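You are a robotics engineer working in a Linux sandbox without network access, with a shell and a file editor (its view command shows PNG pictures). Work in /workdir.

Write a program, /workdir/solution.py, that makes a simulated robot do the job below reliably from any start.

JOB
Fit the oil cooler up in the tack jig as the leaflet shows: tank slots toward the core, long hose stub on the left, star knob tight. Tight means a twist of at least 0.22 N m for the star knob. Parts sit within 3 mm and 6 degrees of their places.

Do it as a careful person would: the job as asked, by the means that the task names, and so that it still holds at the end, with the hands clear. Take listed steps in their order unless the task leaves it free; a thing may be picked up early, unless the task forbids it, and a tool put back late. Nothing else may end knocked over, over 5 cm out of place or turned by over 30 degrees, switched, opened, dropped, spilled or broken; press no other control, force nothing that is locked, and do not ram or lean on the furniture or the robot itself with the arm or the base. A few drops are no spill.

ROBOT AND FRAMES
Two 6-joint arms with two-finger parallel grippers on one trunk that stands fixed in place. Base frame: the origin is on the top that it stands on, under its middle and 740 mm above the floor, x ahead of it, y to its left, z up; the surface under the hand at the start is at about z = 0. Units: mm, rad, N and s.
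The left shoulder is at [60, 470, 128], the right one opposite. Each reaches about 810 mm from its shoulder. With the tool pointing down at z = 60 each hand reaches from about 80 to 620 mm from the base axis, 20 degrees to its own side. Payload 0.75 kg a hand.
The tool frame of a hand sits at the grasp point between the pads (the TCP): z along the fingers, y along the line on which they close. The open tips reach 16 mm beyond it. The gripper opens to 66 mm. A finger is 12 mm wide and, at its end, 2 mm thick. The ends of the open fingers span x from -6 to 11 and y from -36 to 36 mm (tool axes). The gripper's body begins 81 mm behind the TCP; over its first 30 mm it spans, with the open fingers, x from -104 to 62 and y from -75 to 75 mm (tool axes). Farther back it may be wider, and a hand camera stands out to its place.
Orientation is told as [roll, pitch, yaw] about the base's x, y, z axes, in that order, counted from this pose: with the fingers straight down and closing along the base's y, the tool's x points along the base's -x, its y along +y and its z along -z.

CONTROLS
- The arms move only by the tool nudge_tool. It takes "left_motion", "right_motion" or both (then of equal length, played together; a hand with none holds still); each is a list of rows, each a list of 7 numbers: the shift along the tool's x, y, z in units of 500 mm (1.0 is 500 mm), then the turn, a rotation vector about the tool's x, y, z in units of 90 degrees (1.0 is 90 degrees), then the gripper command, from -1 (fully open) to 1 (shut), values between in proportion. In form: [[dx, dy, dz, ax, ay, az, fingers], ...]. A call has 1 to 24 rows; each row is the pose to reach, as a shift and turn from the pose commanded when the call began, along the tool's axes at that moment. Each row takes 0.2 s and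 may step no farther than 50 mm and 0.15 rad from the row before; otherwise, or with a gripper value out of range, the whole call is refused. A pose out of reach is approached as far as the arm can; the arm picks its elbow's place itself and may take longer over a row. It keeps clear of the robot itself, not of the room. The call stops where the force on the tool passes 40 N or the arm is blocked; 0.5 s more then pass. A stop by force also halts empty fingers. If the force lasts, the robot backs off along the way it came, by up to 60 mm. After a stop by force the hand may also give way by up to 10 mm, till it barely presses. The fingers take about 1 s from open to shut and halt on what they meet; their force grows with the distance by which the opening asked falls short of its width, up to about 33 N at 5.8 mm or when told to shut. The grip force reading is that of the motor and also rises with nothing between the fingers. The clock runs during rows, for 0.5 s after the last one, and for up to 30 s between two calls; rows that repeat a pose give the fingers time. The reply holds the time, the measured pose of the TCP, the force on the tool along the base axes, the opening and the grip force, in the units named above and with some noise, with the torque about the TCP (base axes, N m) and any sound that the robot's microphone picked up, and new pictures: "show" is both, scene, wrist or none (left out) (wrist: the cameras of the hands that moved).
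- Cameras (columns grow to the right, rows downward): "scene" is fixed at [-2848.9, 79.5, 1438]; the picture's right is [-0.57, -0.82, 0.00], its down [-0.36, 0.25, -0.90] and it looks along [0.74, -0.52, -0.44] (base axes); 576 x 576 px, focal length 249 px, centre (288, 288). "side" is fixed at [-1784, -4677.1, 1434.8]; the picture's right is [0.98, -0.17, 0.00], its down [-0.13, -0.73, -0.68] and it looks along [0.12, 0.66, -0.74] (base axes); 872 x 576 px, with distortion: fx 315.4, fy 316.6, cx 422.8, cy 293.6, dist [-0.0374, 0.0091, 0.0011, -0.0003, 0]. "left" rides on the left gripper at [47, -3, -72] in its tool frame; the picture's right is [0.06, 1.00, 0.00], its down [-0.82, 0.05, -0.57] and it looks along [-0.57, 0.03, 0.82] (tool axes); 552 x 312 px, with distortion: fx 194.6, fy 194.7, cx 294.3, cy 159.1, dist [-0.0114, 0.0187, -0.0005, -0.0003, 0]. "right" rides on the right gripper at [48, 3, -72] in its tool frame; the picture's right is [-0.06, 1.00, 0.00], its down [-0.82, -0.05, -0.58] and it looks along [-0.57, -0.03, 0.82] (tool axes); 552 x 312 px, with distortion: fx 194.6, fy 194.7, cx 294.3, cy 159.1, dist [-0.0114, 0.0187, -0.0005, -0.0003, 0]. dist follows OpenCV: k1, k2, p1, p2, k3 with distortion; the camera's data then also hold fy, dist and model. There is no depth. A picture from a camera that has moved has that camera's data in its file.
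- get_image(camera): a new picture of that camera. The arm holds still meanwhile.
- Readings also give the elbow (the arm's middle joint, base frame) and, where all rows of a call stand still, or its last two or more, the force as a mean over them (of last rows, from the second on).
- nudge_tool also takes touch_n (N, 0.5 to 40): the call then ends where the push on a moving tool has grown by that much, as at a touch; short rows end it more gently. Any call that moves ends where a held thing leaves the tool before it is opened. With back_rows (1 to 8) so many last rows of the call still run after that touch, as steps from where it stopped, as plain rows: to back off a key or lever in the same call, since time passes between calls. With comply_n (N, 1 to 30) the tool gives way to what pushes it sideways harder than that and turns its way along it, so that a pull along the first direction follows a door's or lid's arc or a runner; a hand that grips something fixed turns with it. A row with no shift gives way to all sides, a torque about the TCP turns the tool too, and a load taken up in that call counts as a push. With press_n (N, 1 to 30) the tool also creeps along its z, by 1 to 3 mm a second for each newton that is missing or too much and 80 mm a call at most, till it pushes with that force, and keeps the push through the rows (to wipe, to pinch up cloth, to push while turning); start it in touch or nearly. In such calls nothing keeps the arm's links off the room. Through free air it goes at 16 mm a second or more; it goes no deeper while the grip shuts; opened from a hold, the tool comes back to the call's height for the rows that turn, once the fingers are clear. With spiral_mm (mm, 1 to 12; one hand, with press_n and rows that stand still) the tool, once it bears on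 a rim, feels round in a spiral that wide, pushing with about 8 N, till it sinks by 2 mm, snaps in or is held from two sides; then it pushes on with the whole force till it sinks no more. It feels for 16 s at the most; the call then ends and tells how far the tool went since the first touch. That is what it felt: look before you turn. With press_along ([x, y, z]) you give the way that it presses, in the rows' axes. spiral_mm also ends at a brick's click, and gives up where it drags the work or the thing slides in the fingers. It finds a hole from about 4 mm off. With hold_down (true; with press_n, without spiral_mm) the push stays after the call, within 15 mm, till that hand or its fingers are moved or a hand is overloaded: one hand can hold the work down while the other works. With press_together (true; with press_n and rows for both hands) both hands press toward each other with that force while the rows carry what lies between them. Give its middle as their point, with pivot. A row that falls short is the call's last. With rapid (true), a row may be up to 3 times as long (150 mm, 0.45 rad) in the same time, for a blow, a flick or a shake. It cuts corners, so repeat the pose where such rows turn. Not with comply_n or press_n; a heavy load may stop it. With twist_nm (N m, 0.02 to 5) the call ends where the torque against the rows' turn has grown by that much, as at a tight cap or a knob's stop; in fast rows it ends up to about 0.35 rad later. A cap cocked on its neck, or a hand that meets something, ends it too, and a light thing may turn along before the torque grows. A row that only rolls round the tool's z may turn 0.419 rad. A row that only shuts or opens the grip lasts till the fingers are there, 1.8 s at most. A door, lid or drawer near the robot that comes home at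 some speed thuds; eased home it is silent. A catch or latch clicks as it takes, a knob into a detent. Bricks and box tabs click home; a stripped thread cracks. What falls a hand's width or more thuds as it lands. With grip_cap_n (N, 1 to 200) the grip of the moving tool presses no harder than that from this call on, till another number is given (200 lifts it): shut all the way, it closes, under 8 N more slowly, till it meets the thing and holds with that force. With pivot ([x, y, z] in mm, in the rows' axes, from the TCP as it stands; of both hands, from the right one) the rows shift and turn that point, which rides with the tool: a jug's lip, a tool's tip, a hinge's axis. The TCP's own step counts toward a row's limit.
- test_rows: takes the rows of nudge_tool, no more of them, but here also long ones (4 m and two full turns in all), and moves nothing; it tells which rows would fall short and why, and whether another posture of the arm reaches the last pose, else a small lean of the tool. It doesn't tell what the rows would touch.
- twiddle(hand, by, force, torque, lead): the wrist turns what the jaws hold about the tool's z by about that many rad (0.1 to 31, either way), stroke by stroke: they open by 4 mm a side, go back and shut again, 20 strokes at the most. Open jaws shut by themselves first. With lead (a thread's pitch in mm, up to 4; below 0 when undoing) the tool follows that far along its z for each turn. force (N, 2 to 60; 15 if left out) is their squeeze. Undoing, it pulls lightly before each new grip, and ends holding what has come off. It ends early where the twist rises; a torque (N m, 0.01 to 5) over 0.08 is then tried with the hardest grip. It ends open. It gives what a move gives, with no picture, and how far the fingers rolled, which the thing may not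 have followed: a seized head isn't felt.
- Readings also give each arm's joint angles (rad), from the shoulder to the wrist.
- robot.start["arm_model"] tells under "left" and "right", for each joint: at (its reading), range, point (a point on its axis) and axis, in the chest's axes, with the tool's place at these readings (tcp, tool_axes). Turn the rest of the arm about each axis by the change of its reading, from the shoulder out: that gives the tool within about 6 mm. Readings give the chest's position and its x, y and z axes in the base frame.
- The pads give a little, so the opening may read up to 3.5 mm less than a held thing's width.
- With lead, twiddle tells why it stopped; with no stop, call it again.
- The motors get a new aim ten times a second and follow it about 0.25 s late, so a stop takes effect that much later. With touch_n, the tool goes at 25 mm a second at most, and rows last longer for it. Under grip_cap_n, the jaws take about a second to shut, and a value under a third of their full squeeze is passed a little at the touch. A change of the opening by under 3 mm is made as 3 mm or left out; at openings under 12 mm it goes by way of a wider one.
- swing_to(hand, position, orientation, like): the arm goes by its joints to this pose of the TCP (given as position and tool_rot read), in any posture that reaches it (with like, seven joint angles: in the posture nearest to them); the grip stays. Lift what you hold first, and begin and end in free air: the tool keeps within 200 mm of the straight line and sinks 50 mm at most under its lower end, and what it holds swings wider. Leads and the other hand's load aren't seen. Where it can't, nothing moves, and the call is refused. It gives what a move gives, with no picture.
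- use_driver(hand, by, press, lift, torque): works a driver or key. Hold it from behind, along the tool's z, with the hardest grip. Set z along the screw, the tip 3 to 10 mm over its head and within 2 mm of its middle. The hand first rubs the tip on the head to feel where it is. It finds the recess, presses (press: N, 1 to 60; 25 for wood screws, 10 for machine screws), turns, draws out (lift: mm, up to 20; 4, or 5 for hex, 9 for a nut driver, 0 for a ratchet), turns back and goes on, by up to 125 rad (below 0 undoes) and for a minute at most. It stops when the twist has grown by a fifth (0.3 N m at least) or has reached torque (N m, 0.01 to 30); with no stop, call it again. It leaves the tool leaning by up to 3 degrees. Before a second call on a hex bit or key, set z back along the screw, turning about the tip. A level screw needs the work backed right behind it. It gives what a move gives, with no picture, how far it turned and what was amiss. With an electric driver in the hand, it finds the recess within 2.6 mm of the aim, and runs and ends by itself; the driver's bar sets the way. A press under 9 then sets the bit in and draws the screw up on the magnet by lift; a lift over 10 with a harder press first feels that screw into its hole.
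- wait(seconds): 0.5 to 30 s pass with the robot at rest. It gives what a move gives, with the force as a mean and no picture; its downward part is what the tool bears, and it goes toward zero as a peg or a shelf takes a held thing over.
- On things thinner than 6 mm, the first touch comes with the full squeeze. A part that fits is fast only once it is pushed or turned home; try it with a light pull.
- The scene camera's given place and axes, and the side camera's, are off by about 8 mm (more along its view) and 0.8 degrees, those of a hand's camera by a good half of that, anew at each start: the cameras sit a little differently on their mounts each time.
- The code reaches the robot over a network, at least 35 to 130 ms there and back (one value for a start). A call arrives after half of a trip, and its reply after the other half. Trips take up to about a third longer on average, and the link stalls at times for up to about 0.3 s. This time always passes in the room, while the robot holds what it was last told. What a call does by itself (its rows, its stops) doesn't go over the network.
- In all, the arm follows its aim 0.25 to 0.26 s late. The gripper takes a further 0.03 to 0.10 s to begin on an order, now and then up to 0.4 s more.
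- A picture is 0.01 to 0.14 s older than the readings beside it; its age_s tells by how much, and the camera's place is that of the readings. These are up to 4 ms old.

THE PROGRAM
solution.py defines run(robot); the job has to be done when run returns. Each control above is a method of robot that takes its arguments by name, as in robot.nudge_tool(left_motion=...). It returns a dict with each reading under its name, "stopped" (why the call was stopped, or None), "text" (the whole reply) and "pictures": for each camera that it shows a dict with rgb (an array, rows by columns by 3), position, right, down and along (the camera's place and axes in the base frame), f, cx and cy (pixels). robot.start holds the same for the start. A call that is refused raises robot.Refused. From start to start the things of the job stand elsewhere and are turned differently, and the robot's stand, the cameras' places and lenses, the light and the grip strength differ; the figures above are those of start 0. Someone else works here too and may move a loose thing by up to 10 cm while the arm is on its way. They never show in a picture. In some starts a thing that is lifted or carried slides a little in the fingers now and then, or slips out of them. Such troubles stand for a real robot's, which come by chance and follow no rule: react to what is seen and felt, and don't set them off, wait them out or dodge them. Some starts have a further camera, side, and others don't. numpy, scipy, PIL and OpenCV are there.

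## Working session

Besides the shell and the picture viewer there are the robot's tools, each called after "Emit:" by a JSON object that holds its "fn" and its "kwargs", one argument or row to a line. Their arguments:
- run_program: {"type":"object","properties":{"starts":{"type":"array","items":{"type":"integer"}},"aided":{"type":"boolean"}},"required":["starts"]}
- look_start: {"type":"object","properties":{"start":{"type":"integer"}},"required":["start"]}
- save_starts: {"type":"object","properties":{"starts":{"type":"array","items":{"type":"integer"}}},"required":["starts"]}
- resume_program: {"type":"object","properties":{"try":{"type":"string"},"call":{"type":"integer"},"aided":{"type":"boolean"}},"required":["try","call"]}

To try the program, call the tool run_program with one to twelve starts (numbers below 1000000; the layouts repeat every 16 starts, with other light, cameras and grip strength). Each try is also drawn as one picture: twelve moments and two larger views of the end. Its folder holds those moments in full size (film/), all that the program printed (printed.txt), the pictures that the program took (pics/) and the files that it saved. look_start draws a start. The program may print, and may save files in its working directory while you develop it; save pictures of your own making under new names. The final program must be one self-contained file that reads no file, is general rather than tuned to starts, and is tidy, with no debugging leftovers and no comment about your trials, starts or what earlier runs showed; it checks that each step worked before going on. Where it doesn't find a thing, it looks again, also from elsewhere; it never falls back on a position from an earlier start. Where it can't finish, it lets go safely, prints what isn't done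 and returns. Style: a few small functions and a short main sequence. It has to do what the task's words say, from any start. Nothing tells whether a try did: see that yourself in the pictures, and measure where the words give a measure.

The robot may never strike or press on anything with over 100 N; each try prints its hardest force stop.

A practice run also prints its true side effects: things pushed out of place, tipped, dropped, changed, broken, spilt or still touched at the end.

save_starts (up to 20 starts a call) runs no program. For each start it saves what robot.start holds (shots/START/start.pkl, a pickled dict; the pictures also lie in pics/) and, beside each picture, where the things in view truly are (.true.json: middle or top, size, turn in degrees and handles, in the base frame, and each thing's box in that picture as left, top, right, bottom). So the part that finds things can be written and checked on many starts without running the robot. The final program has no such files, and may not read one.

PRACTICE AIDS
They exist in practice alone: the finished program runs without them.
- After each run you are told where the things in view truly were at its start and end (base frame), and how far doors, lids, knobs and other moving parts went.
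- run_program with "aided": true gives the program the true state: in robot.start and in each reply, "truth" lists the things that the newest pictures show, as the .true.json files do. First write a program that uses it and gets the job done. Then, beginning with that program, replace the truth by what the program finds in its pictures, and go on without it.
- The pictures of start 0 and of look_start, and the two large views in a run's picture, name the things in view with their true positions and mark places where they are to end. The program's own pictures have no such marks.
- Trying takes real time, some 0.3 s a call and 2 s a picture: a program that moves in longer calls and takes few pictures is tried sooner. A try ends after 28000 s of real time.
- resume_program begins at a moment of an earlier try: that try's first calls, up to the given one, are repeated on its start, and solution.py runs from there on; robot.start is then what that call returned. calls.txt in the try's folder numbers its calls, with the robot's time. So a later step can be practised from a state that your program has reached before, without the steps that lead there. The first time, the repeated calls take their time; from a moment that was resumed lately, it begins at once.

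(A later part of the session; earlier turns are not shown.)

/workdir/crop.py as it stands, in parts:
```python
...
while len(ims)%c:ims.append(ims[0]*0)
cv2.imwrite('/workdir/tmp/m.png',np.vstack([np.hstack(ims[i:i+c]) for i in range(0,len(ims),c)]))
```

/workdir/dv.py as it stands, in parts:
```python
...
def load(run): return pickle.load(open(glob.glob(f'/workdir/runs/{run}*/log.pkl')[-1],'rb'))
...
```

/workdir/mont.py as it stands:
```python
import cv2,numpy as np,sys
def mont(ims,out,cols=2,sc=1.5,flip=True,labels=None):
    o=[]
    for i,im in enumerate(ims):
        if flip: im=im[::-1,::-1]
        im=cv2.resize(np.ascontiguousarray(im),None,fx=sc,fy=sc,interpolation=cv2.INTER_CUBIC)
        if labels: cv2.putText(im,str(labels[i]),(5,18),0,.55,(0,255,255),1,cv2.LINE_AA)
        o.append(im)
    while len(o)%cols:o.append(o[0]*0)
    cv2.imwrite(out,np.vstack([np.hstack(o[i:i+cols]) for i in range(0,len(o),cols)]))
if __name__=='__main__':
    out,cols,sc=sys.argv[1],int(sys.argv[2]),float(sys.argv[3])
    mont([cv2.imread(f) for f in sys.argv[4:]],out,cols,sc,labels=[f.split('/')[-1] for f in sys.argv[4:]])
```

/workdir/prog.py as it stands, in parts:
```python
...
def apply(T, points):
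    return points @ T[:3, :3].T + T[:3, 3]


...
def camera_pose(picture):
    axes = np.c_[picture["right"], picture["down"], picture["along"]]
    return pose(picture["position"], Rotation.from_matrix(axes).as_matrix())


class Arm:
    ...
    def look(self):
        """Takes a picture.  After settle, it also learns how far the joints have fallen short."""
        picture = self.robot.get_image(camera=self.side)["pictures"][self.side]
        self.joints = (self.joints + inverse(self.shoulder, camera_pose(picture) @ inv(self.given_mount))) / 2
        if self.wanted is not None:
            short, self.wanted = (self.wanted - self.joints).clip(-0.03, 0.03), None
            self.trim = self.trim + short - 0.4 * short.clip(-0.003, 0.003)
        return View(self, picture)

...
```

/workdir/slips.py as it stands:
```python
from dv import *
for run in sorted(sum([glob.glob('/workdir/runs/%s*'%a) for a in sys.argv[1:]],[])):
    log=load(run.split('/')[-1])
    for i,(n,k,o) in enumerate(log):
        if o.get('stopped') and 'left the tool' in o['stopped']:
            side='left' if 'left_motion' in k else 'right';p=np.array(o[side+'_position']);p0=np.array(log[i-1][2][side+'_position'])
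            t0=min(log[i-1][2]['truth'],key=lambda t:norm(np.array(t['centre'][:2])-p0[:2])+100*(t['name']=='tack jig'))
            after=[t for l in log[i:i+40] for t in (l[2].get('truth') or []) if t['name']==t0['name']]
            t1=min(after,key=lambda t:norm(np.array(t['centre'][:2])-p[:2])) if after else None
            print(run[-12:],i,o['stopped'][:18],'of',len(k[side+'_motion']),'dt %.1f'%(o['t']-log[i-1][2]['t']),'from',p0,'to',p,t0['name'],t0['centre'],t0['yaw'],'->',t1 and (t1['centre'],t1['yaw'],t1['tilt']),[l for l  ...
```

Emit:
{"fn": "run_program", "kwargs": {
  "starts": [48,49,50,51,52,53,54,55,56,57,58,59],
  "aided": true
}}

```text
start 48: the program ran to its end; ended at 801 s after 408 calls; force stops 0; side effects: none; picture: runs/029_start48/film.png
truly, at the start (base frame, mm): small core middle [516.0, 384.0, 43.0], turned 76.0 degrees; hold-down strap middle [471.0, -207.0, 5.0], turned -119.0 degrees; foot plate middle [246.0, 264.0, 8.0], turned 83.0 degrees; slotted tank middle [428.0, 387.0, 38.0], turned -21.0 degrees; tank lid middle [481.0, 98.0, 6.0], turned 107.0 degrees; slotted tank middle [342.0, -149.0, 38.0], turned 43.0 degrees; tank lid middle [413.0, -71.0, 6.0], turned -164.0 degrees; long hose stub middle [261.0, 409.0, 22.0], turned 125.0 degrees; star knob middle [261.0, -250.0, 14.0], turned -150.0 degrees; tack jig middle [271.0, 50.0, 61.0], turned -90.0 degrees; leaflet middle [701.0, 68.0, 133.0], turned -89.0 degrees
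truly, at the end (base frame, mm): small core middle [248.0, 50.0, 55.0], turned -90.0 degrees; hold-down strap middle [280.0, 51.0, 103.0], turned -90.0 degrees; slotted tank middle [248.0, 150.0, 54.0], turned 90.0 degrees; tank lid middle [248.0, 150.0, 92.0], turned 90.0 degrees; foot plate middle [248.0, -62.0, 20.0], turned -90.0 degrees; slotted tank middle [247.0, -49.0, 54.0], turned -90.0 degrees; tank lid middle [248.0, -49.0, 92.0], turned -90.0 degrees; long hose stub middle [248.0, 150.0, 112.0], turned 65.0 degrees; short threaded boss middle [247.0, -49.0, 102.0], turned -51.0 degrees; star knob middle [290.0, 50.0, 122.0], turned -55.0 degrees; wide fin middle [247.0, -495.0, 5.0], turned -90.0 degrees; wide fin middle [332.0, -495.0, 5.0], turned -90.0 degrees; narrow fin middle [407.0, -495.0, 5.0], turned -90.0 degrees; long bar middle [460.0, -495.0, 5.0], turned -90.0 degrees; long bar middle [505.0, -495.0, 5.0], turned -90.0 degrees; short bar middle [355.0, -685.0, 5.0], turned 0.0 degrees
The oil cooler is fitted up and the star knob is tight.
t 801.4 calls 409 cpu 129

start 49: the program ran to its end; ended at 692 s after 358 calls; force stops 0; side effects: none; picture: runs/029_start49/film.png
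truly, at the start (base frame, mm): small core middle [475.0, 343.0, 43.0], turned -154.0 degrees; hold-down strap middle [397.0, -81.0, 5.0], turned -172.0 degrees; foot plate middle [148.0, 229.0, 8.0], turned -147.0 degrees; slotted tank middle [359.0, 449.0, 38.0], turned -149.0 degrees; tank lid middle [340.0, 292.0, 6.0], turned 108.0 degrees; foot plate middle [470.0, -144.0, 8.0], turned 105.0 degrees; slotted tank middle [349.0, -204.0, 38.0], turned -29.0 degrees; tank lid middle [389.0, 97.0, 6.0], turned 36.0 degrees; long hose stub middle [243.0, 299.0, 22.0], turned 146.0 degrees; short threaded boss middle [482.0, -246.0, 12.0], turned -165.0 degrees; star knob middle [317.0, -288.0, 14.0], turned -134.0 degrees; tack jig middle [271.0, 50.0, 61.0], turned -90.0 degrees; leaflet middle [700.0, 76.0, 133.0], turned -99.0 degrees
truly, at the end (base frame, mm): small core middle [248.0, 50.0, 55.0], turned 90.0 degrees; hold-down strap middle [281.0, 51.0, 103.0], turned -90.0 degrees; foot plate middle [249.0, 162.0, 20.0], turned 90.0 degrees; slotted tank middle [249.0, 148.0, 54.0], turned 90.0 degrees; tank lid middle [250.0, 148.0, 92.0], turned 90.0 degrees; foot plate middle [248.0, -62.0, 20.0], turned -90.0 degrees; slotted tank middle [248.0, -49.0, 54.0], turned -90.0 degrees; tank lid middle [248.0, -49.0, 92.0], turned 90.0 degrees; long hose stub middle [250.0, 148.0, 112.0], turned 91.0 degrees; short threaded boss middle [248.0, -48.0, 102.0], turned -103.0 degrees; star knob middle [290.0, 50.0, 122.0], turned -121.0 degrees; wide fin middle [247.0, -495.0, 5.0], turned -90.0 degrees; wide fin middle [332.0, -495.0, 5.0], turned -90.0 degrees; narrow fin middle [407.0, -495.0, 5.0], turned -90.0 degrees; long bar middle [460.0, -495.0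, 5.0], turned -90.0 degrees; long bar middle [505.0, -495.0, 5.0], turned -90.0 degrees
The oil cooler is fitted up and the star knob is tight.
t 691.9 calls 359 cpu 105

start 50: the program ran to its end; ended at 879 s after 455 calls; force stops 0; side effects: none; picture: runs/029_start50/film.png
truly, at the start (base frame, mm): small core middle [504.0, 287.0, 43.0], turned 127.0 degrees; hold-down strap middle [405.0, -242.0, 5.0], turned -85.0 degrees; foot plate middle [387.0, 134.0, 8.0], turned -7.0 degrees; slotted tank middle [394.0, 276.0, 38.0], turned 161.0 degrees; tank lid middle [260.0, 339.0, 6.0], turned -72.0 degrees; foot plate middle [402.0, 21.0, 8.0], turned 72.0 degrees; slotted tank middle [240.0, -194.0, 38.0], turned 46.0 degrees; tank lid middle [503.0, 83.0, 6.0], turned -17.0 degrees; long hose stub middle [379.0, 428.0, 22.0], turned 69.0 degrees; star knob middle [381.0, -333.0, 14.0], turned -165.0 degrees; tack jig middle [271.0, 50.0, 61.0], turned -90.0 degrees; leaflet middle [687.0, 155.0, 133.0], turned -89.0 degrees
truly, at the end (base frame, mm): small core middle [248.0, 51.0, 55.0], turned 90.0 degrees; hold-down strap middle [281.0, 52.0, 103.0], turned -90.0 degrees; slotted tank middle [249.0, 149.0, 54.0], turned 90.0 degrees; tank lid middle [249.0, 149.0, 92.0], turned -90.0 degrees; foot plate middle [248.0, -60.0, 20.0], turned -90.0 degrees; slotted tank middle [248.0, -48.0, 54.0], turned -90.0 degrees; tank lid middle [248.0, -48.0, 92.0], turned -90.0 degrees; long hose stub middle [249.0, 149.0, 112.0], turned -18.0 degrees; short threaded boss middle [248.0, -48.0, 102.0], turned 101.0 degrees; star knob middle [290.0, 51.0, 122.0], turned -137.0 degrees; wide fin middle [247.0, -495.0, 5.0], turned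 -90.0 degrees; wide fin middle [332.0, -495.0, 5.0], turned -90.0 degrees; narrow fin middle [407.0, -495.0, 5.0], turned -90.0 degrees; long bar middle [460.0, -495.0, 5.0], turned -90.0 degrees; short bar middle [355.0, -685.0, 5.0], turned 0.0 degrees; long bar middle [505.0, -495.0, 5.0], turned -90.0 degrees
Trouble: the lid is not where it was seen.
The oil cooler is fitted up and the star knob is tight.
t 878.9 calls 456 cpu 154

start 51: the program ran to its end; ended at 762 s after 411 calls; force stops 0; side effects: none; picture: runs/029_start51/film.png
truly, at the start (base frame, mm): small core middle [506.0, 381.0, 43.0], turned -18.0 degrees; hold-down strap middle [487.0, -15.0, 5.0], turned -34.0 degrees; foot plate middle [429.0, 204.0, 8.0], turned 148.0 degrees; slotted tank middle [343.0, 335.0, 38.0], turned 81.0 degrees; foot plate middle [426.0, -154.0, 8.0], turned 172.0 degrees; slotted tank middle [310.0, -160.0, 38.0], turned -135.0 degrees; tank lid middle [432.0, 94.0, 6.0], turned 138.0 degrees; short threaded boss middle [446.0, -237.0, 12.0], turned -129.0 degrees; narrow fin middle [407.0, -495.0, 5.0], turned -90.0 degrees; wide fin middle [332.0, -495.0, 5.0], turned -90.0 degrees; long bar middle [460.0, -495.0, 5.0], turned -90.0 degrees; long bar middle [505.0, -495.0, 5.0], turned -90.0 degrees; short bar middle [355.0, -685.0, 5.0], turned 0.0 degrees; graphite block middle [423.0, -730.0, 5.0], turned -90.0 degrees; pressure bar middle [496.0, -730.0, 5.0], turned -90.0 degrees; brazing fixture middle [260.0, -730.0, 47.0], turned -90.0 degrees
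truly, at the end (base frame, mm): small core middle [248.0, 51.0, 55.0], turned -90.0 degrees; hold-down strap middle [281.0, 51.0, 103.0], turned -90.0 degrees; foot plate middle [249.0, 162.0, 20.0], turned 90.0 degrees; slotted tank middle [249.0, 149.0, 54.0], turned 90.0 degrees; tank lid middle [247.0, -49.0, 92.0], turned 90.0 degrees; foot plate middle [248.0, -62.0, 20.0], turned -90.0 degrees; slotted tank middle [248.0, -49.0, 54.0], turned -90.0 degrees; tank lid middle [249.0, 149.0, 92.0], turned 90.0 degrees; long hose stub middle [250.0, 149.0, 112.0], turned 100.0 degrees; short threaded boss middle [247.0, -49.0, 102.0], turned -69.0 degrees; star knob middle [290.0, 50.0, 122.0], turned -179.0 degrees; wide fin middle [247.0, -495.0, 5.0], turned -90.0 degrees; wide fin middle [332.0, -495.0, 5.0], turned -90.0 degrees; narrow fin middle [407.0, -495.0, 5.0], turned -90.0 degrees; long bar middle [460.0, -495.0, 5.0], turned -90.0 degrees; long bar middle [505.0, -495.0, 5.0], turned -90.0 degrees
The oil cooler is fitted up and the star knob is tight.
t 762.1 calls 412 cpu 119

start 52: the program ran to its end; ended at 733 s after 383 calls; force stops 0; side effects: none; picture: runs/029_start52/film.png
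truly, at the start (base frame, mm): small core middle [407.0, 500.0, 43.0], turned 116.0 degrees; hold-down strap middle [225.0, -187.0, 5.0], turned -150.0 degrees; foot plate middle [352.0, 264.0, 8.0], turned 25.0 degrees; slotted tank middle [214.0, 391.0, 38.0], turned -110.0 degrees; tank lid middle [493.0, 164.0, 6.0], turned -8.0 degrees; slotted tank middle [399.0, -279.0, 38.0], turned -163.0 degrees; tank lid middle [371.0, -176.0, 6.0], turned 29.0 degrees; short threaded boss middle [457.0, -254.0, 12.0], turned -3.0 degrees; star knob middle [259.0, -337.0, 14.0], turned 7.0 degrees; tack jig middle [271.0, 50.0, 61.0], turned -90.0 degrees; leaflet middle [698.0, 11.0, 133.0], turned -87.0 degrees
truly, at the end (base frame, mm): small core middle [248.0, 51.0, 55.0], turned 90.0 degrees; hold-down strap middle [280.0, 50.0, 103.0], turned -90.0 degrees; slotted tank middle [249.0, 149.0, 54.0], turned 90.0 degrees; tank lid middle [249.0, 149.0, 92.0], turned -90.0 degrees; foot plate middle [248.0, -61.0, 20.0], turned -90.0 degrees; slotted tank middle [248.0, -48.0, 54.0], turned -90.0 degrees; tank lid middle [248.0, -48.0, 92.0], turned 90.0 degrees; long hose stub middle [249.0, 149.0, 112.0], turned 90.0 degrees; short threaded boss middle [248.0, -47.0, 102.0], turned 55.0 degrees; star knob middle [290.0, 51.0, 122.0], turned 47.0 degrees; wide fin middle [247.0, -495.0, 5.0], turned -90.0 degrees; wide fin middle [332.0, -495.0, 5.0], turned -90.0 degrees; narrow fin middle [407.0, -495.0, 5.0], turned -90.0 degrees; long bar middle [460.0, -495.0, 5.0], turned -90.0 degrees; long bar middle [505.0, -495.0, 5.0], turned -90.0 degrees; short bar middle [355.0, -685.0, 5.0], turned 0.0 degrees
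The oil cooler is fitted up and the star knob is tight.
t 733.4 calls 384 cpu 113

start 53: the program ran to its end; ended at 885 s after 438 calls; force stops 0; side effects: none; picture: runs/029_start53/film.png
truly, at the start (base frame, mm): small core middle [526.0, 297.0, 43.0], turned -60.0 degrees; hold-down strap middle [505.0, 30.0, 5.0], turned -80.0 degrees; foot plate middle [402.0, 116.0, 8.0], turned 31.0 degrees; slotted tank middle [405.0, 264.0, 38.0], turned -96.0 degrees; tank lid middle [234.0, 492.0, 6.0], turned -147.0 degrees; foot plate middle [289.0, -238.0, 8.0], turned 26.0 degrees; slotted tank middle [464.0, -271.0, 38.0], turned 71.0 degrees; tank lid middle [571.0, -58.0, 6.0], turned 72.0 degrees; long hose stub middle [252.0, 379.0, 22.0], turned 111.0 degrees; star knob middle [365.0, -333.0, 14.0], turned -93.0 degrees; tack jig middle [271.0, 50.0, 61.0], turned -90.0 degrees; leaflet middle [724.0, -4.0, 133.0], turned -88.0 degrees
truly, at the end (base frame, mm): small core middle [247.0, 50.0, 55.0], turned -90.0 degrees; hold-down strap middle [281.0, 50.0, 103.0], turned -90.0 degrees; slotted tank middle [249.0, 149.0, 54.0], turned 91.0 degrees; tank lid middle [249.0, 149.0, 92.0], turned 91.0 degrees; foot plate middle [248.0, -62.0, 20.0], turned -90.0 degrees; slotted tank middle [248.0, -48.0, 54.0], turned -90.0 degrees; tank lid middle [248.0, -48.0, 92.0], turned -90.0 degrees; long hose stub middle [250.0, 150.0, 112.0], turned 51.0 degrees; short threaded boss middle [247.0, -48.0, 102.0], turned 120.0 degrees; star knob middle [290.0, 50.0, 122.0], turned -58.0 degrees; wide fin middle [247.0, -495.0, 5.0], turned -90.0 degrees; wide fin middle [332.0, -495.0, 5.0], turned -90.0 degrees; narrow fin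 middle [407.0, -495.0, 5.0], turned -90.0 degrees; long bar middle [460.0, -495.0, 5.0], turned -90.0 degrees; short bar middle [355.0, -685.0, 5.0], turned 0.0 degrees; long bar middle [505.0, -495.0, 5.0], turned -90.0 degrees
Trouble: the strap is not where it was seen.
The oil cooler is fitted up and the star knob is tight.
t 884.8 calls 439 cpu 124

start 54: the program ran to its end; ended at 808 s after 406 calls; force stops 0; side effects: none; picture: runs/029_start54/film.png
truly, at the start (base frame, mm): small core middle [556.0, 378.0, 43.0], turned -71.0 degrees; hold-down strap middle [384.0, -68.0, 5.0], turned 0.0 degrees; foot plate middle [391.0, 146.0, 8.0], turned -131.0 degrees; slotted tank middle [410.0, 261.0, 38.0], turned 31.0 degrees; tank lid middle [242.0, 280.0, 6.0], turned -106.0 degrees; slotted tank middle [401.0, -255.0, 38.0], turned -162.0 degrees; tank lid middle [510.0, 55.0, 6.0], turned 126.0 degrees; long hose stub middle [238.0, 391.0, 22.0], turned 113.0 degrees; tack jig middle [271.0, 50.0, 61.0], turned -90.0 degrees; leaflet middle [676.0, -48.0, 133.0], turned -93.0 degrees
truly, at the end (base frame, mm): small core middle [248.0, 50.0, 55.0], turned -90.0 degrees; hold-down strap middle [280.0, 50.0, 103.0], turned -90.0 degrees; slotted tank middle [249.0, 149.0, 54.0], turned 90.0 degrees; tank lid middle [249.0, 149.0, 92.0], turned -90.0 degrees; foot plate middle [248.0, -62.0, 20.0], turned -90.0 degrees; slotted tank middle [249.0, -49.0, 54.0], turned -90.0 degrees; tank lid middle [248.0, -49.0, 92.0], turned 90.0 degrees; long hose stub middle [249.0, 149.0, 112.0], turned 53.0 degrees; short threaded boss middle [248.0, -49.0, 102.0], turned 21.0 degrees; star knob middle [290.0, 50.0, 122.0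], turned 63.0 degrees; wide fin middle [247.0, -495.0, 5.0], turned -90.0 degrees; wide fin middle [332.0, -495.0, 5.0], turned -90.0 degrees; narrow fin middle [407.0, -495.0, 5.0], turned -90.0 degrees; long bar middle [460.0, -495.0, 5.0], turned -90.0 degrees; long bar middle [505.0, -495.0, 5.0], turned -90.0 degrees; short bar middle [355.0, -685.0, 5.0], turned 0.0 degrees
Trouble: the foot plate is not where it was seen.
The oil cooler is fitted up and the star knob is tight.
t 808.2 calls 407 cpu 146

start 55: the program ran to its end; ended at 1168 s after 638 calls; force stops 0; side effects: none; picture: runs/029_start55/film.png
truly, at the start (base frame, mm): small core middle [495.0, 425.0, 43.0], turned -131.0 degrees; hold-down strap middle [423.0, 105.0, 5.0], turned 134.0 degrees; foot plate middle [72.0, 170.0, 8.0], turned 117.0 degrees; slotted tank middle [304.0, 321.0, 38.0], turned 39.0 degrees; tank lid middle [507.0, 65.0, 6.0], turned -62.0 degrees; foot plate middle [428.0, -38.0, 8.0], turned 101.0 degrees; slotted tank middle [482.0, -191.0, 38.0], turned -81.0 degrees; long hose stub middle [253.0, 475.0, 22.0], turned -121.0 degrees; short threaded boss middle [397.0, -250.0, 12.0], turned 84.0 degrees; star knob middle [373.0, -315.0, 14.0], turned 12.0 degrees; tack jig middle [271.0, 50.0, 61.0], turned -90.0 degrees
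truly, at the end (base frame, mm): small core middle [249.0, 49.0, 55.0], turned 90.0 degrees; hold-down strap middle [423.0, 105.0, 5.0], turned 134.0 degrees; foot plate middle [248.0, 162.0, 20.0], turned 90.0 degrees; slotted tank middle [248.0, 149.0, 54.0], turned 90.0 degrees; tank lid middle [507.0, 65.0, 6.0], turned -62.0 degrees; foot plate middle [248.0, -62.0, 20.0], turned -90.0 degrees; slotted tank middle [426.0, -198.0, 20.0], turned -82.0 degrees; tank lid middle [161.0, -63.0, 6.0], turned -109.0 degrees; long hose stub middle [253.0, 475.0, 22.0], turned -121.0 degrees; short threaded boss middle [397.0, -250.0, 12.0], turned 84.0 degrees; star knob middle [373.0, -315.0, 14.0], turned 12.0 degrees; wide fin middle [247.0, -495.0, 5.0], turned -90.0 degrees; wide fin middle [332.0, -495.0, 5.0], turned -90.0 degrees; narrow fin middle [407.0, -495.0, 5.0], turned -90.0 degrees; long bar middle [460.0, -495.0, 5.0], turned -90.0 degrees; long bar middle [505.0, -495.0, 5.0], turned -90.0 degrees
Trouble: the tank has left the hand.
Trouble: the tank is not found.
Trouble: the tank is not found.
Trouble: the tank is not found.
Trouble: the tank is not found.
Trouble: the tank is not found.
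Trouble: the tank is not found.
Trouble: the tank is not where it was seen.
Trouble: the tank is not found.
Trouble: the tank is not found.
Trouble: the tank is not where it was seen.
Trouble: the tank is not where it was seen.
Trouble: the tank is not found.
Trouble: the tank is not where it was seen.
Not done: fitting the tank, fitting the lid, fitting the lid, fitting the long hose stub, fitting the short boss, fitting the strap, fitting the star knob, tightening the star knob.
t 1167.6 calls 639 cpu 375

start 56: the program ran to its end; ended at 960 s after 498 calls; force stops 0; side effects: none; picture: runs/029_start56/film.png
truly, at the start (base frame, mm): small core middle [508.0, 405.0, 43.0], turned 88.0 degrees; hold-down strap middle [239.0, -150.0, 5.0], turned 103.0 degrees; foot plate middle [89.0, 198.0, 8.0], turned -113.0 degrees; slotted tank middle [366.0, 259.0, 38.0], turned 137.0 degrees; tank lid middle [402.0, 379.0, 6.0], turned -147.0 degrees; foot plate middle [390.0, -219.0, 8.0], turned 12.0 degrees; slotted tank middle [276.0, -278.0, 38.0], turned 47.0 degrees; tank lid middle [462.0, -12.0, 6.0], turned -82.0 degrees; long hose stub middle [257.0, 279.0, 22.0], turned 123.0 degrees; short threaded boss middle [158.0, -336.0, 12.0], turned -44.0 degrees; star knob middle [367.0, -324.0, 14.0], turned -170.0 degrees; tack jig middle [271.0, 50.0, 61.0], turned -90.0 degrees; leaflet middle [671.0, -42.0, 133.0], turned -109.0 degrees
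truly, at the end (base frame, mm): small core middle [247.0, 51.0, 55.0], turned 90.0 degrees; hold-down strap middle [281.0, 51.0, 103.0], turned -90.0 degrees; foot plate middle [249.0, 162.0, 20.0], turned 90.0 degrees; slotted tank middle [249.0, 149.0, 54.0], turned 90.0 degrees; tank lid middle [249.0, 149.0, 92.0], turned 90.0 degrees; foot plate middle [248.0, -62.0, 20.0], turned -90.0 degrees; slotted tank middle [248.0, -48.0, 54.0], turned -90.0 degrees; tank lid middle [248.0, -48.0, 92.0], turned -90.0 degrees; long hose stub middle [250.0, 149.0, 112.0], turned 93.0 degrees; short threaded boss middle [248.0, -48.0, 102.0], turned 18.0 degrees; star knob middle [290.0, 50.0, 122.0], turned -115.0 degrees; wide fin middle [247.0, -495.0, 5.0], turned -90.0 degrees; wide fin middle [332.0, -495.0, 5.0], turned -90.0 degrees; narrow fin middle [407.0, -495.0, 5.0], turned -90.0 degrees; long bar middle [460.0, -495.0, 5.0], turned -90.0 degrees; short bar middle [355.0, -685.0, 5.0], turned 0.0 degrees
Trouble: the fingers do not get down beside the lid.
Trouble: the short boss is not where it was seen.
The oil cooler is fitted up and the star knob is tight.
t 959.7 calls 499 cpu 157

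start 57: the program ran to its end; ended at 902 s after 466 calls; force stops 0; side effects: none; picture: runs/029_start57/film.png
truly, at the start (base frame, mm): small core middle [511.0, 368.0, 43.0], turned 76.0 degrees; hold-down strap middle [327.0, -168.0, 5.0], turned -68.0 degrees; foot plate middle [367.0, 208.0, 8.0], turned 16.0 degrees; slotted tank middle [340.0, 425.0, 38.0], turned -22.0 degrees; tank lid middle [363.0, 21.0, 6.0], turned -52.0 degrees; foot plate middle [482.0, -29.0, 8.0], turned -59.0 degrees; slotted tank middle [361.0, -80.0, 38.0], turned -153.0 degrees; short threaded boss middle [275.0, -93.0, 12.0], turned 94.0 degrees; star knob middle [290.0, -280.0, 14.0], turned 149.0 degrees; tack jig middle [221.0, 100.0, 61.0], turned -90.0 degrees; leaflet middle [675.0, 78.0, 133.0], turned -89.0 degrees; narrow fin middle [357.0, -445.0, 5.0], turned -90.0 degrees; long bar middle [410.0, -445.0, 5.0], turned -90.0 degrees; wide fin middle [282.0, -445.0, 5.0], turned -90.0 degrees
truly, at the end (base frame, mm): small core middle [198.0, 101.0, 55.0], turned -90.0 degrees; hold-down strap middle [231.0, 101.0, 103.0], turned -90.0 degrees; slotted tank middle [199.0, 199.0, 54.0], turned 90.0 degrees; tank lid middle [199.0, 199.0, 92.0], turned -90.0 degrees; foot plate middle [198.0, -11.0, 20.0], turned -90.0 degrees; slotted tank middle [198.0, 2.0, 54.0], turned -90.0 degrees; tank lid middle [197.0, 1.0, 92.0], turned 90.0 degrees; long hose stub middle [199.0, 200.0, 112.0], turned 120.0 degrees; short threaded boss middle [197.0, 1.0, 102.0], turned 93.0 degrees; star knob middle [240.0, 100.0, 122.0], turned 46.0 degrees; wide fin middle [197.0, -445.0, 5.0], turned -90.0 degrees; wide fin middle [282.0, -445.0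, 5.0], turned -90.0 degrees; narrow fin middle [357.0, -445.0, 5.0], turned -90.0 degrees; long bar middle [410.0, -445.0, 5.0], turned -90.0 degrees; long bar middle [455.0, -445.0, 5.0], turned -90.0 degrees; brazing fixture middle [210.0, -680.0, 47.0], turned -90.0 degrees
Trouble: the star knob is not where it was seen.
The oil cooler is fitted up and the star knob is tight.
t 902.1 calls 467 cpu 131

start 58: the program ran to its end; ended at 850 s after 443 calls; force stops 0; side effects: none; picture: runs/029_start58/film.png
truly, at the start (base frame, mm): small core middle [458.0, 251.0, 43.0], turned 17.0 degrees; hold-down strap middle [460.0, -49.0, 5.0], turned 126.0 degrees; foot plate middle [348.0, 97.0, 8.0], turned -163.0 degrees; slotted tank middle [215.0, 430.0, 38.0], turned -22.0 degrees; tank lid middle [337.0, 316.0, 6.0], turned -94.0 degrees; foot plate middle [381.0, -200.0, 8.0], turned 43.0 degrees; slotted tank middle [363.0, -71.0, 38.0], turned 92.0 degrees; tank lid middle [358.0, 24.0, 6.0], turned 47.0 degrees; long hose stub middle [8.0, 159.0, 22.0], turned -143.0 degrees; short threaded boss middle [289.0, -256.0, 12.0], turned 42.0 degrees; star knob middle [256.0, -171.0, 14.0], turned -88.0 degrees; tack jig middle [221.0, 100.0, 61.0], turned -90.0 degrees; leaflet middle [687.0, 106.0, 133.0], turned -88.0 degrees
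truly, at the end (base frame, mm): small core middle [199.0, 100.0, 55.0], turned -90.0 degrees; hold-down strap middle [232.0, 100.0, 103.0], turned -90.0 degrees; slotted tank middle [199.0, 199.0, 54.0], turned 90.0 degrees; tank lid middle [199.0, 198.0, 92.0], turned -90.0 degrees; foot plate middle [198.0, -11.0, 20.0], turned -90.0 degrees; slotted tank middle [198.0, 2.0, 54.0], turned -90.0 degrees; tank lid middle [198.0, 2.0, 92.0], turned -90.0 degrees; long hose stub middle [199.0, 198.0, 112.0], turned -53.0 degrees; short threaded boss middle [198.0, 2.0, 102.0], turned 100.0 degrees; star knob middle [240.0, 100.0, 122.0], turned -13.0 degrees; wide fin middle [282.0, -445.0, 5.0], turned -90.0 degrees; wide fin middle [197.0, -445.0, 5.0], turned -90.0 degrees; narrow fin middle [357.0, -445.0, 5.0], turned -90.0 degrees; long bar middle [410.0, -445.0, 5.0], turned -90.0 degrees; short bar middle [305.0, -635.0, 5.0], turned 0.0 degrees; long bar middle [455.0, -445.0, 5.0], turned -90.0 degrees
Trouble: there is no free way for the left arm.
The oil cooler is fitted up and the star knob is tight.
t 850.0 calls 444 cpu 131

start 59: the program ran to its end; ended at 847 s after 443 calls; force stops 0; side effects: none; picture: runs/029_start59/film.png
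truly, at the start (base frame, mm): small core middle [547.0, 292.0, 43.0], turned 63.0 degrees; hold-down strap middle [508.0, -13.0, 5.0], turned 100.0 degrees; foot plate middle [426.0, 281.0, 8.0], turned -11.0 degrees; slotted tank middle [254.0, 278.0, 38.0], turned -70.0 degrees; slotted tank middle [293.0, -166.0, 38.0], turned -41.0 degrees; tank lid middle [423.0, 39.0, 6.0], turned -169.0 degrees; short threaded boss middle [366.0, -217.0, 12.0], turned -66.0 degrees; tack jig middle [271.0, 50.0, 61.0], turned -90.0 degrees
truly, at the end (base frame, mm): small core middle [247.0, 51.0, 55.0], turned 90.0 degrees; hold-down strap middle [280.0, 52.0, 103.0], turned -90.0 degrees; slotted tank middle [248.0, 150.0, 54.0], turned 90.0 degrees; tank lid middle [248.0, 150.0, 92.0], turned 90.0 degrees; foot plate middle [247.0, -61.0, 20.0], turned -90.0 degrees; slotted tank middle [247.0, -48.0, 54.0], turned -90.0 degrees; tank lid middle [247.0, -48.0, 92.0], turned -90.0 degrees; long hose stub middle [249.0, 150.0, 112.0], turned 145.0 degrees; short threaded boss middle [247.0, -48.0, 102.0], turned -8.0 degrees; star knob middle [289.0, 51.0, 122.0], turned -178.0 degrees; wide fin middle [247.0, -495.0, 5.0], turned -90.0 degrees; wide fin middle [332.0, -495.0, 5.0], turned -90.0 degrees; narrow fin middle [407.0, -495.0, 5.0], turned -90.0 degrees; long bar middle [460.0, -495.0, 5.0], turned -90.0 degrees; long bar middle [505.0, -495.0, 5.0], turned -90.0 degrees; short bar middle [355.0, -685.0, 5.0], turned 0.0 degrees
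Trouble: the star knob is not where it was seen.
The oil cooler is fitted up and the star knob is tight.
t 846.6 calls 444 cpu 127
```

```bash
cd /workdir && export OMP_NUM_THREADS=1 OPENBLAS_NUM_THREADS=1 && python3 slips.py 029 | cut -c1-220; grep -n "found tank\|spot tank\|TROUBLE" runs/029_start55/notes.txt | cut -c1-170 | head -30
```

```text
/029_start55 155 stopped in row 6 ( of 22 dt 2.1 from [ 484.1 -185.1   74.7] to [ 477.2 -180.2  166.4] slotted tank [485.0, -190.0, 38.0] -81.0 -> ([426.0, -198.0, 20.0], -82.0, 90) []
15:#38 found tank 0.71 [298. 322.]
16:#38 found tank 0.69 [ 478. -190.]
76:#113 spot tank left q 0.68 154 moved [ 0.7 -1.3 -1.4 -0.  -0.2 -0.1] at [296.33 321.97  -1.4 ] ('slotted tank', [304.0, 321.0, 38.0], 39.0)
79:#116 spot tank right q 0.59 157 moved [-0.4 -1.2 -1.6 -0.   0.1  0.5] at [ 477.99 -189.2    -1.62] ('slotted tank', [482.0, -191.0, 38.0], -81.0)
83:#120 spot tank left q 0.76 156 moved [-0.6 -0.5  0.5 -0.1 -0.3  0. ] at [296.17 321.22  -0.91] ('slotted tank', [304.0, 321.0, 38.0], 39.0)
105:#150 spot tank right q 0.67 156 moved [-0.1  0.4 -0.1  0.  -0.1 -0.4] at [ 478.36 -189.03   -1.76] ('slotted tank', [482.0, -191.0, 38.0], -81.0)
110:#155 TROUBLE the tank has left the hand
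118:#194 TROUBLE the tank is not found
126:#230 TROUBLE the tank is not found
134:#266 TROUBLE the tank is not found
142:#302 TROUBLE the tank is not found
150:#338 TROUBLE the tank is not found
158:#374 TROUBLE the tank is not found
166:#410 found tank 0.36 [294. 598.]
168:#412 spot tank left q 0.12 168 moved [ -3.  -11.6   1.8   0.2  -0.1  -6. ] at [294.87 610.37   1.79] ('long hose stub', [253.0, 475.0, 22.0], -121.0)
169:#412 TROUBLE the tank is not where it was seen
177:#449 TROUBLE the tank is not found
185:#485 TROUBLE the tank is not found
193:#521 found tank 0.48 [294. 598.]
195:#523 spot tank left q 0.05 153 moved [-6.  -6.6  1.2  0.1 -0.   6.9] at [298.75 604.38   1.16] ('long hose stub', [253.0, 475.0, 22.0], -121.0)
196:#523 TROUBLE the tank is not where it was seen
204:#560 found tank 0.39 [294. 598.]
206:#562 spot tank left q 0.06 154 moved [-3.5 -5.8  0.8  0.1 -0.1  1.2] at [297.37 602.06   0.77] ('long hose stub', [253.0, 475.0, 22.0], -121.0)
207:#562 TROUBLE the tank is not where it was seen
215:#599 TROUBLE the tank is not found
223:#635 found tank 0.49 [294. 598.]
225:#637 spot tank left q 0.12 166 moved [ -4.6 -13.4   2.    0.2  -0.1  -5.5] at [296.99 610.86   2.02] ('long hose stub', [253.0, 475.0, 22.0], -121.0)
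226:#637 TROUBLE the tank is not where it was seen
```

```bash
cd /workdir && export OMP_NUM_THREADS=1 OPENBLAS_NUM_THREADS=1 && python3 - <<'E'
from dv import *
log=load('029_start55');ims=[]
for i in range(156,340):
    n,k,o=log[i]
    if n!='get_image':continue
    p=o['pictures'][k['camera']];C=camera_pose(p);X=apply(inv(C),np.array([[426,-198,20.]]))[0]
    u,v=X[:2]/X[2]*p['f']+(p['cx'],p['cy'])
    if X[2]>0 and 40<u<510 and 30<v<150:
        im=p['rgb'][int(v)-30:int(v)+30,int(u)-40:int(u)+40,::-1];im=cv2.resize(im,None,fx=4,fy=4,interpolation=cv2.INTER_CUBIC);cv2.putText(im,str(i),(5,20),0,.6,(0,255,255),2);ims.append(im)
ims=ims[:12]
while len(ims)%4:ims.append(ims[0]*0)
cv2.imwrite('tmp/m.png',np.vstack([np.hstack(ims[i:i+4]) for i in range(0,len(ims),4)]))
E
(python3 t10.py 029_start55 > tmp/t10.out 2>&1 &)
```

```text
(no output)
```

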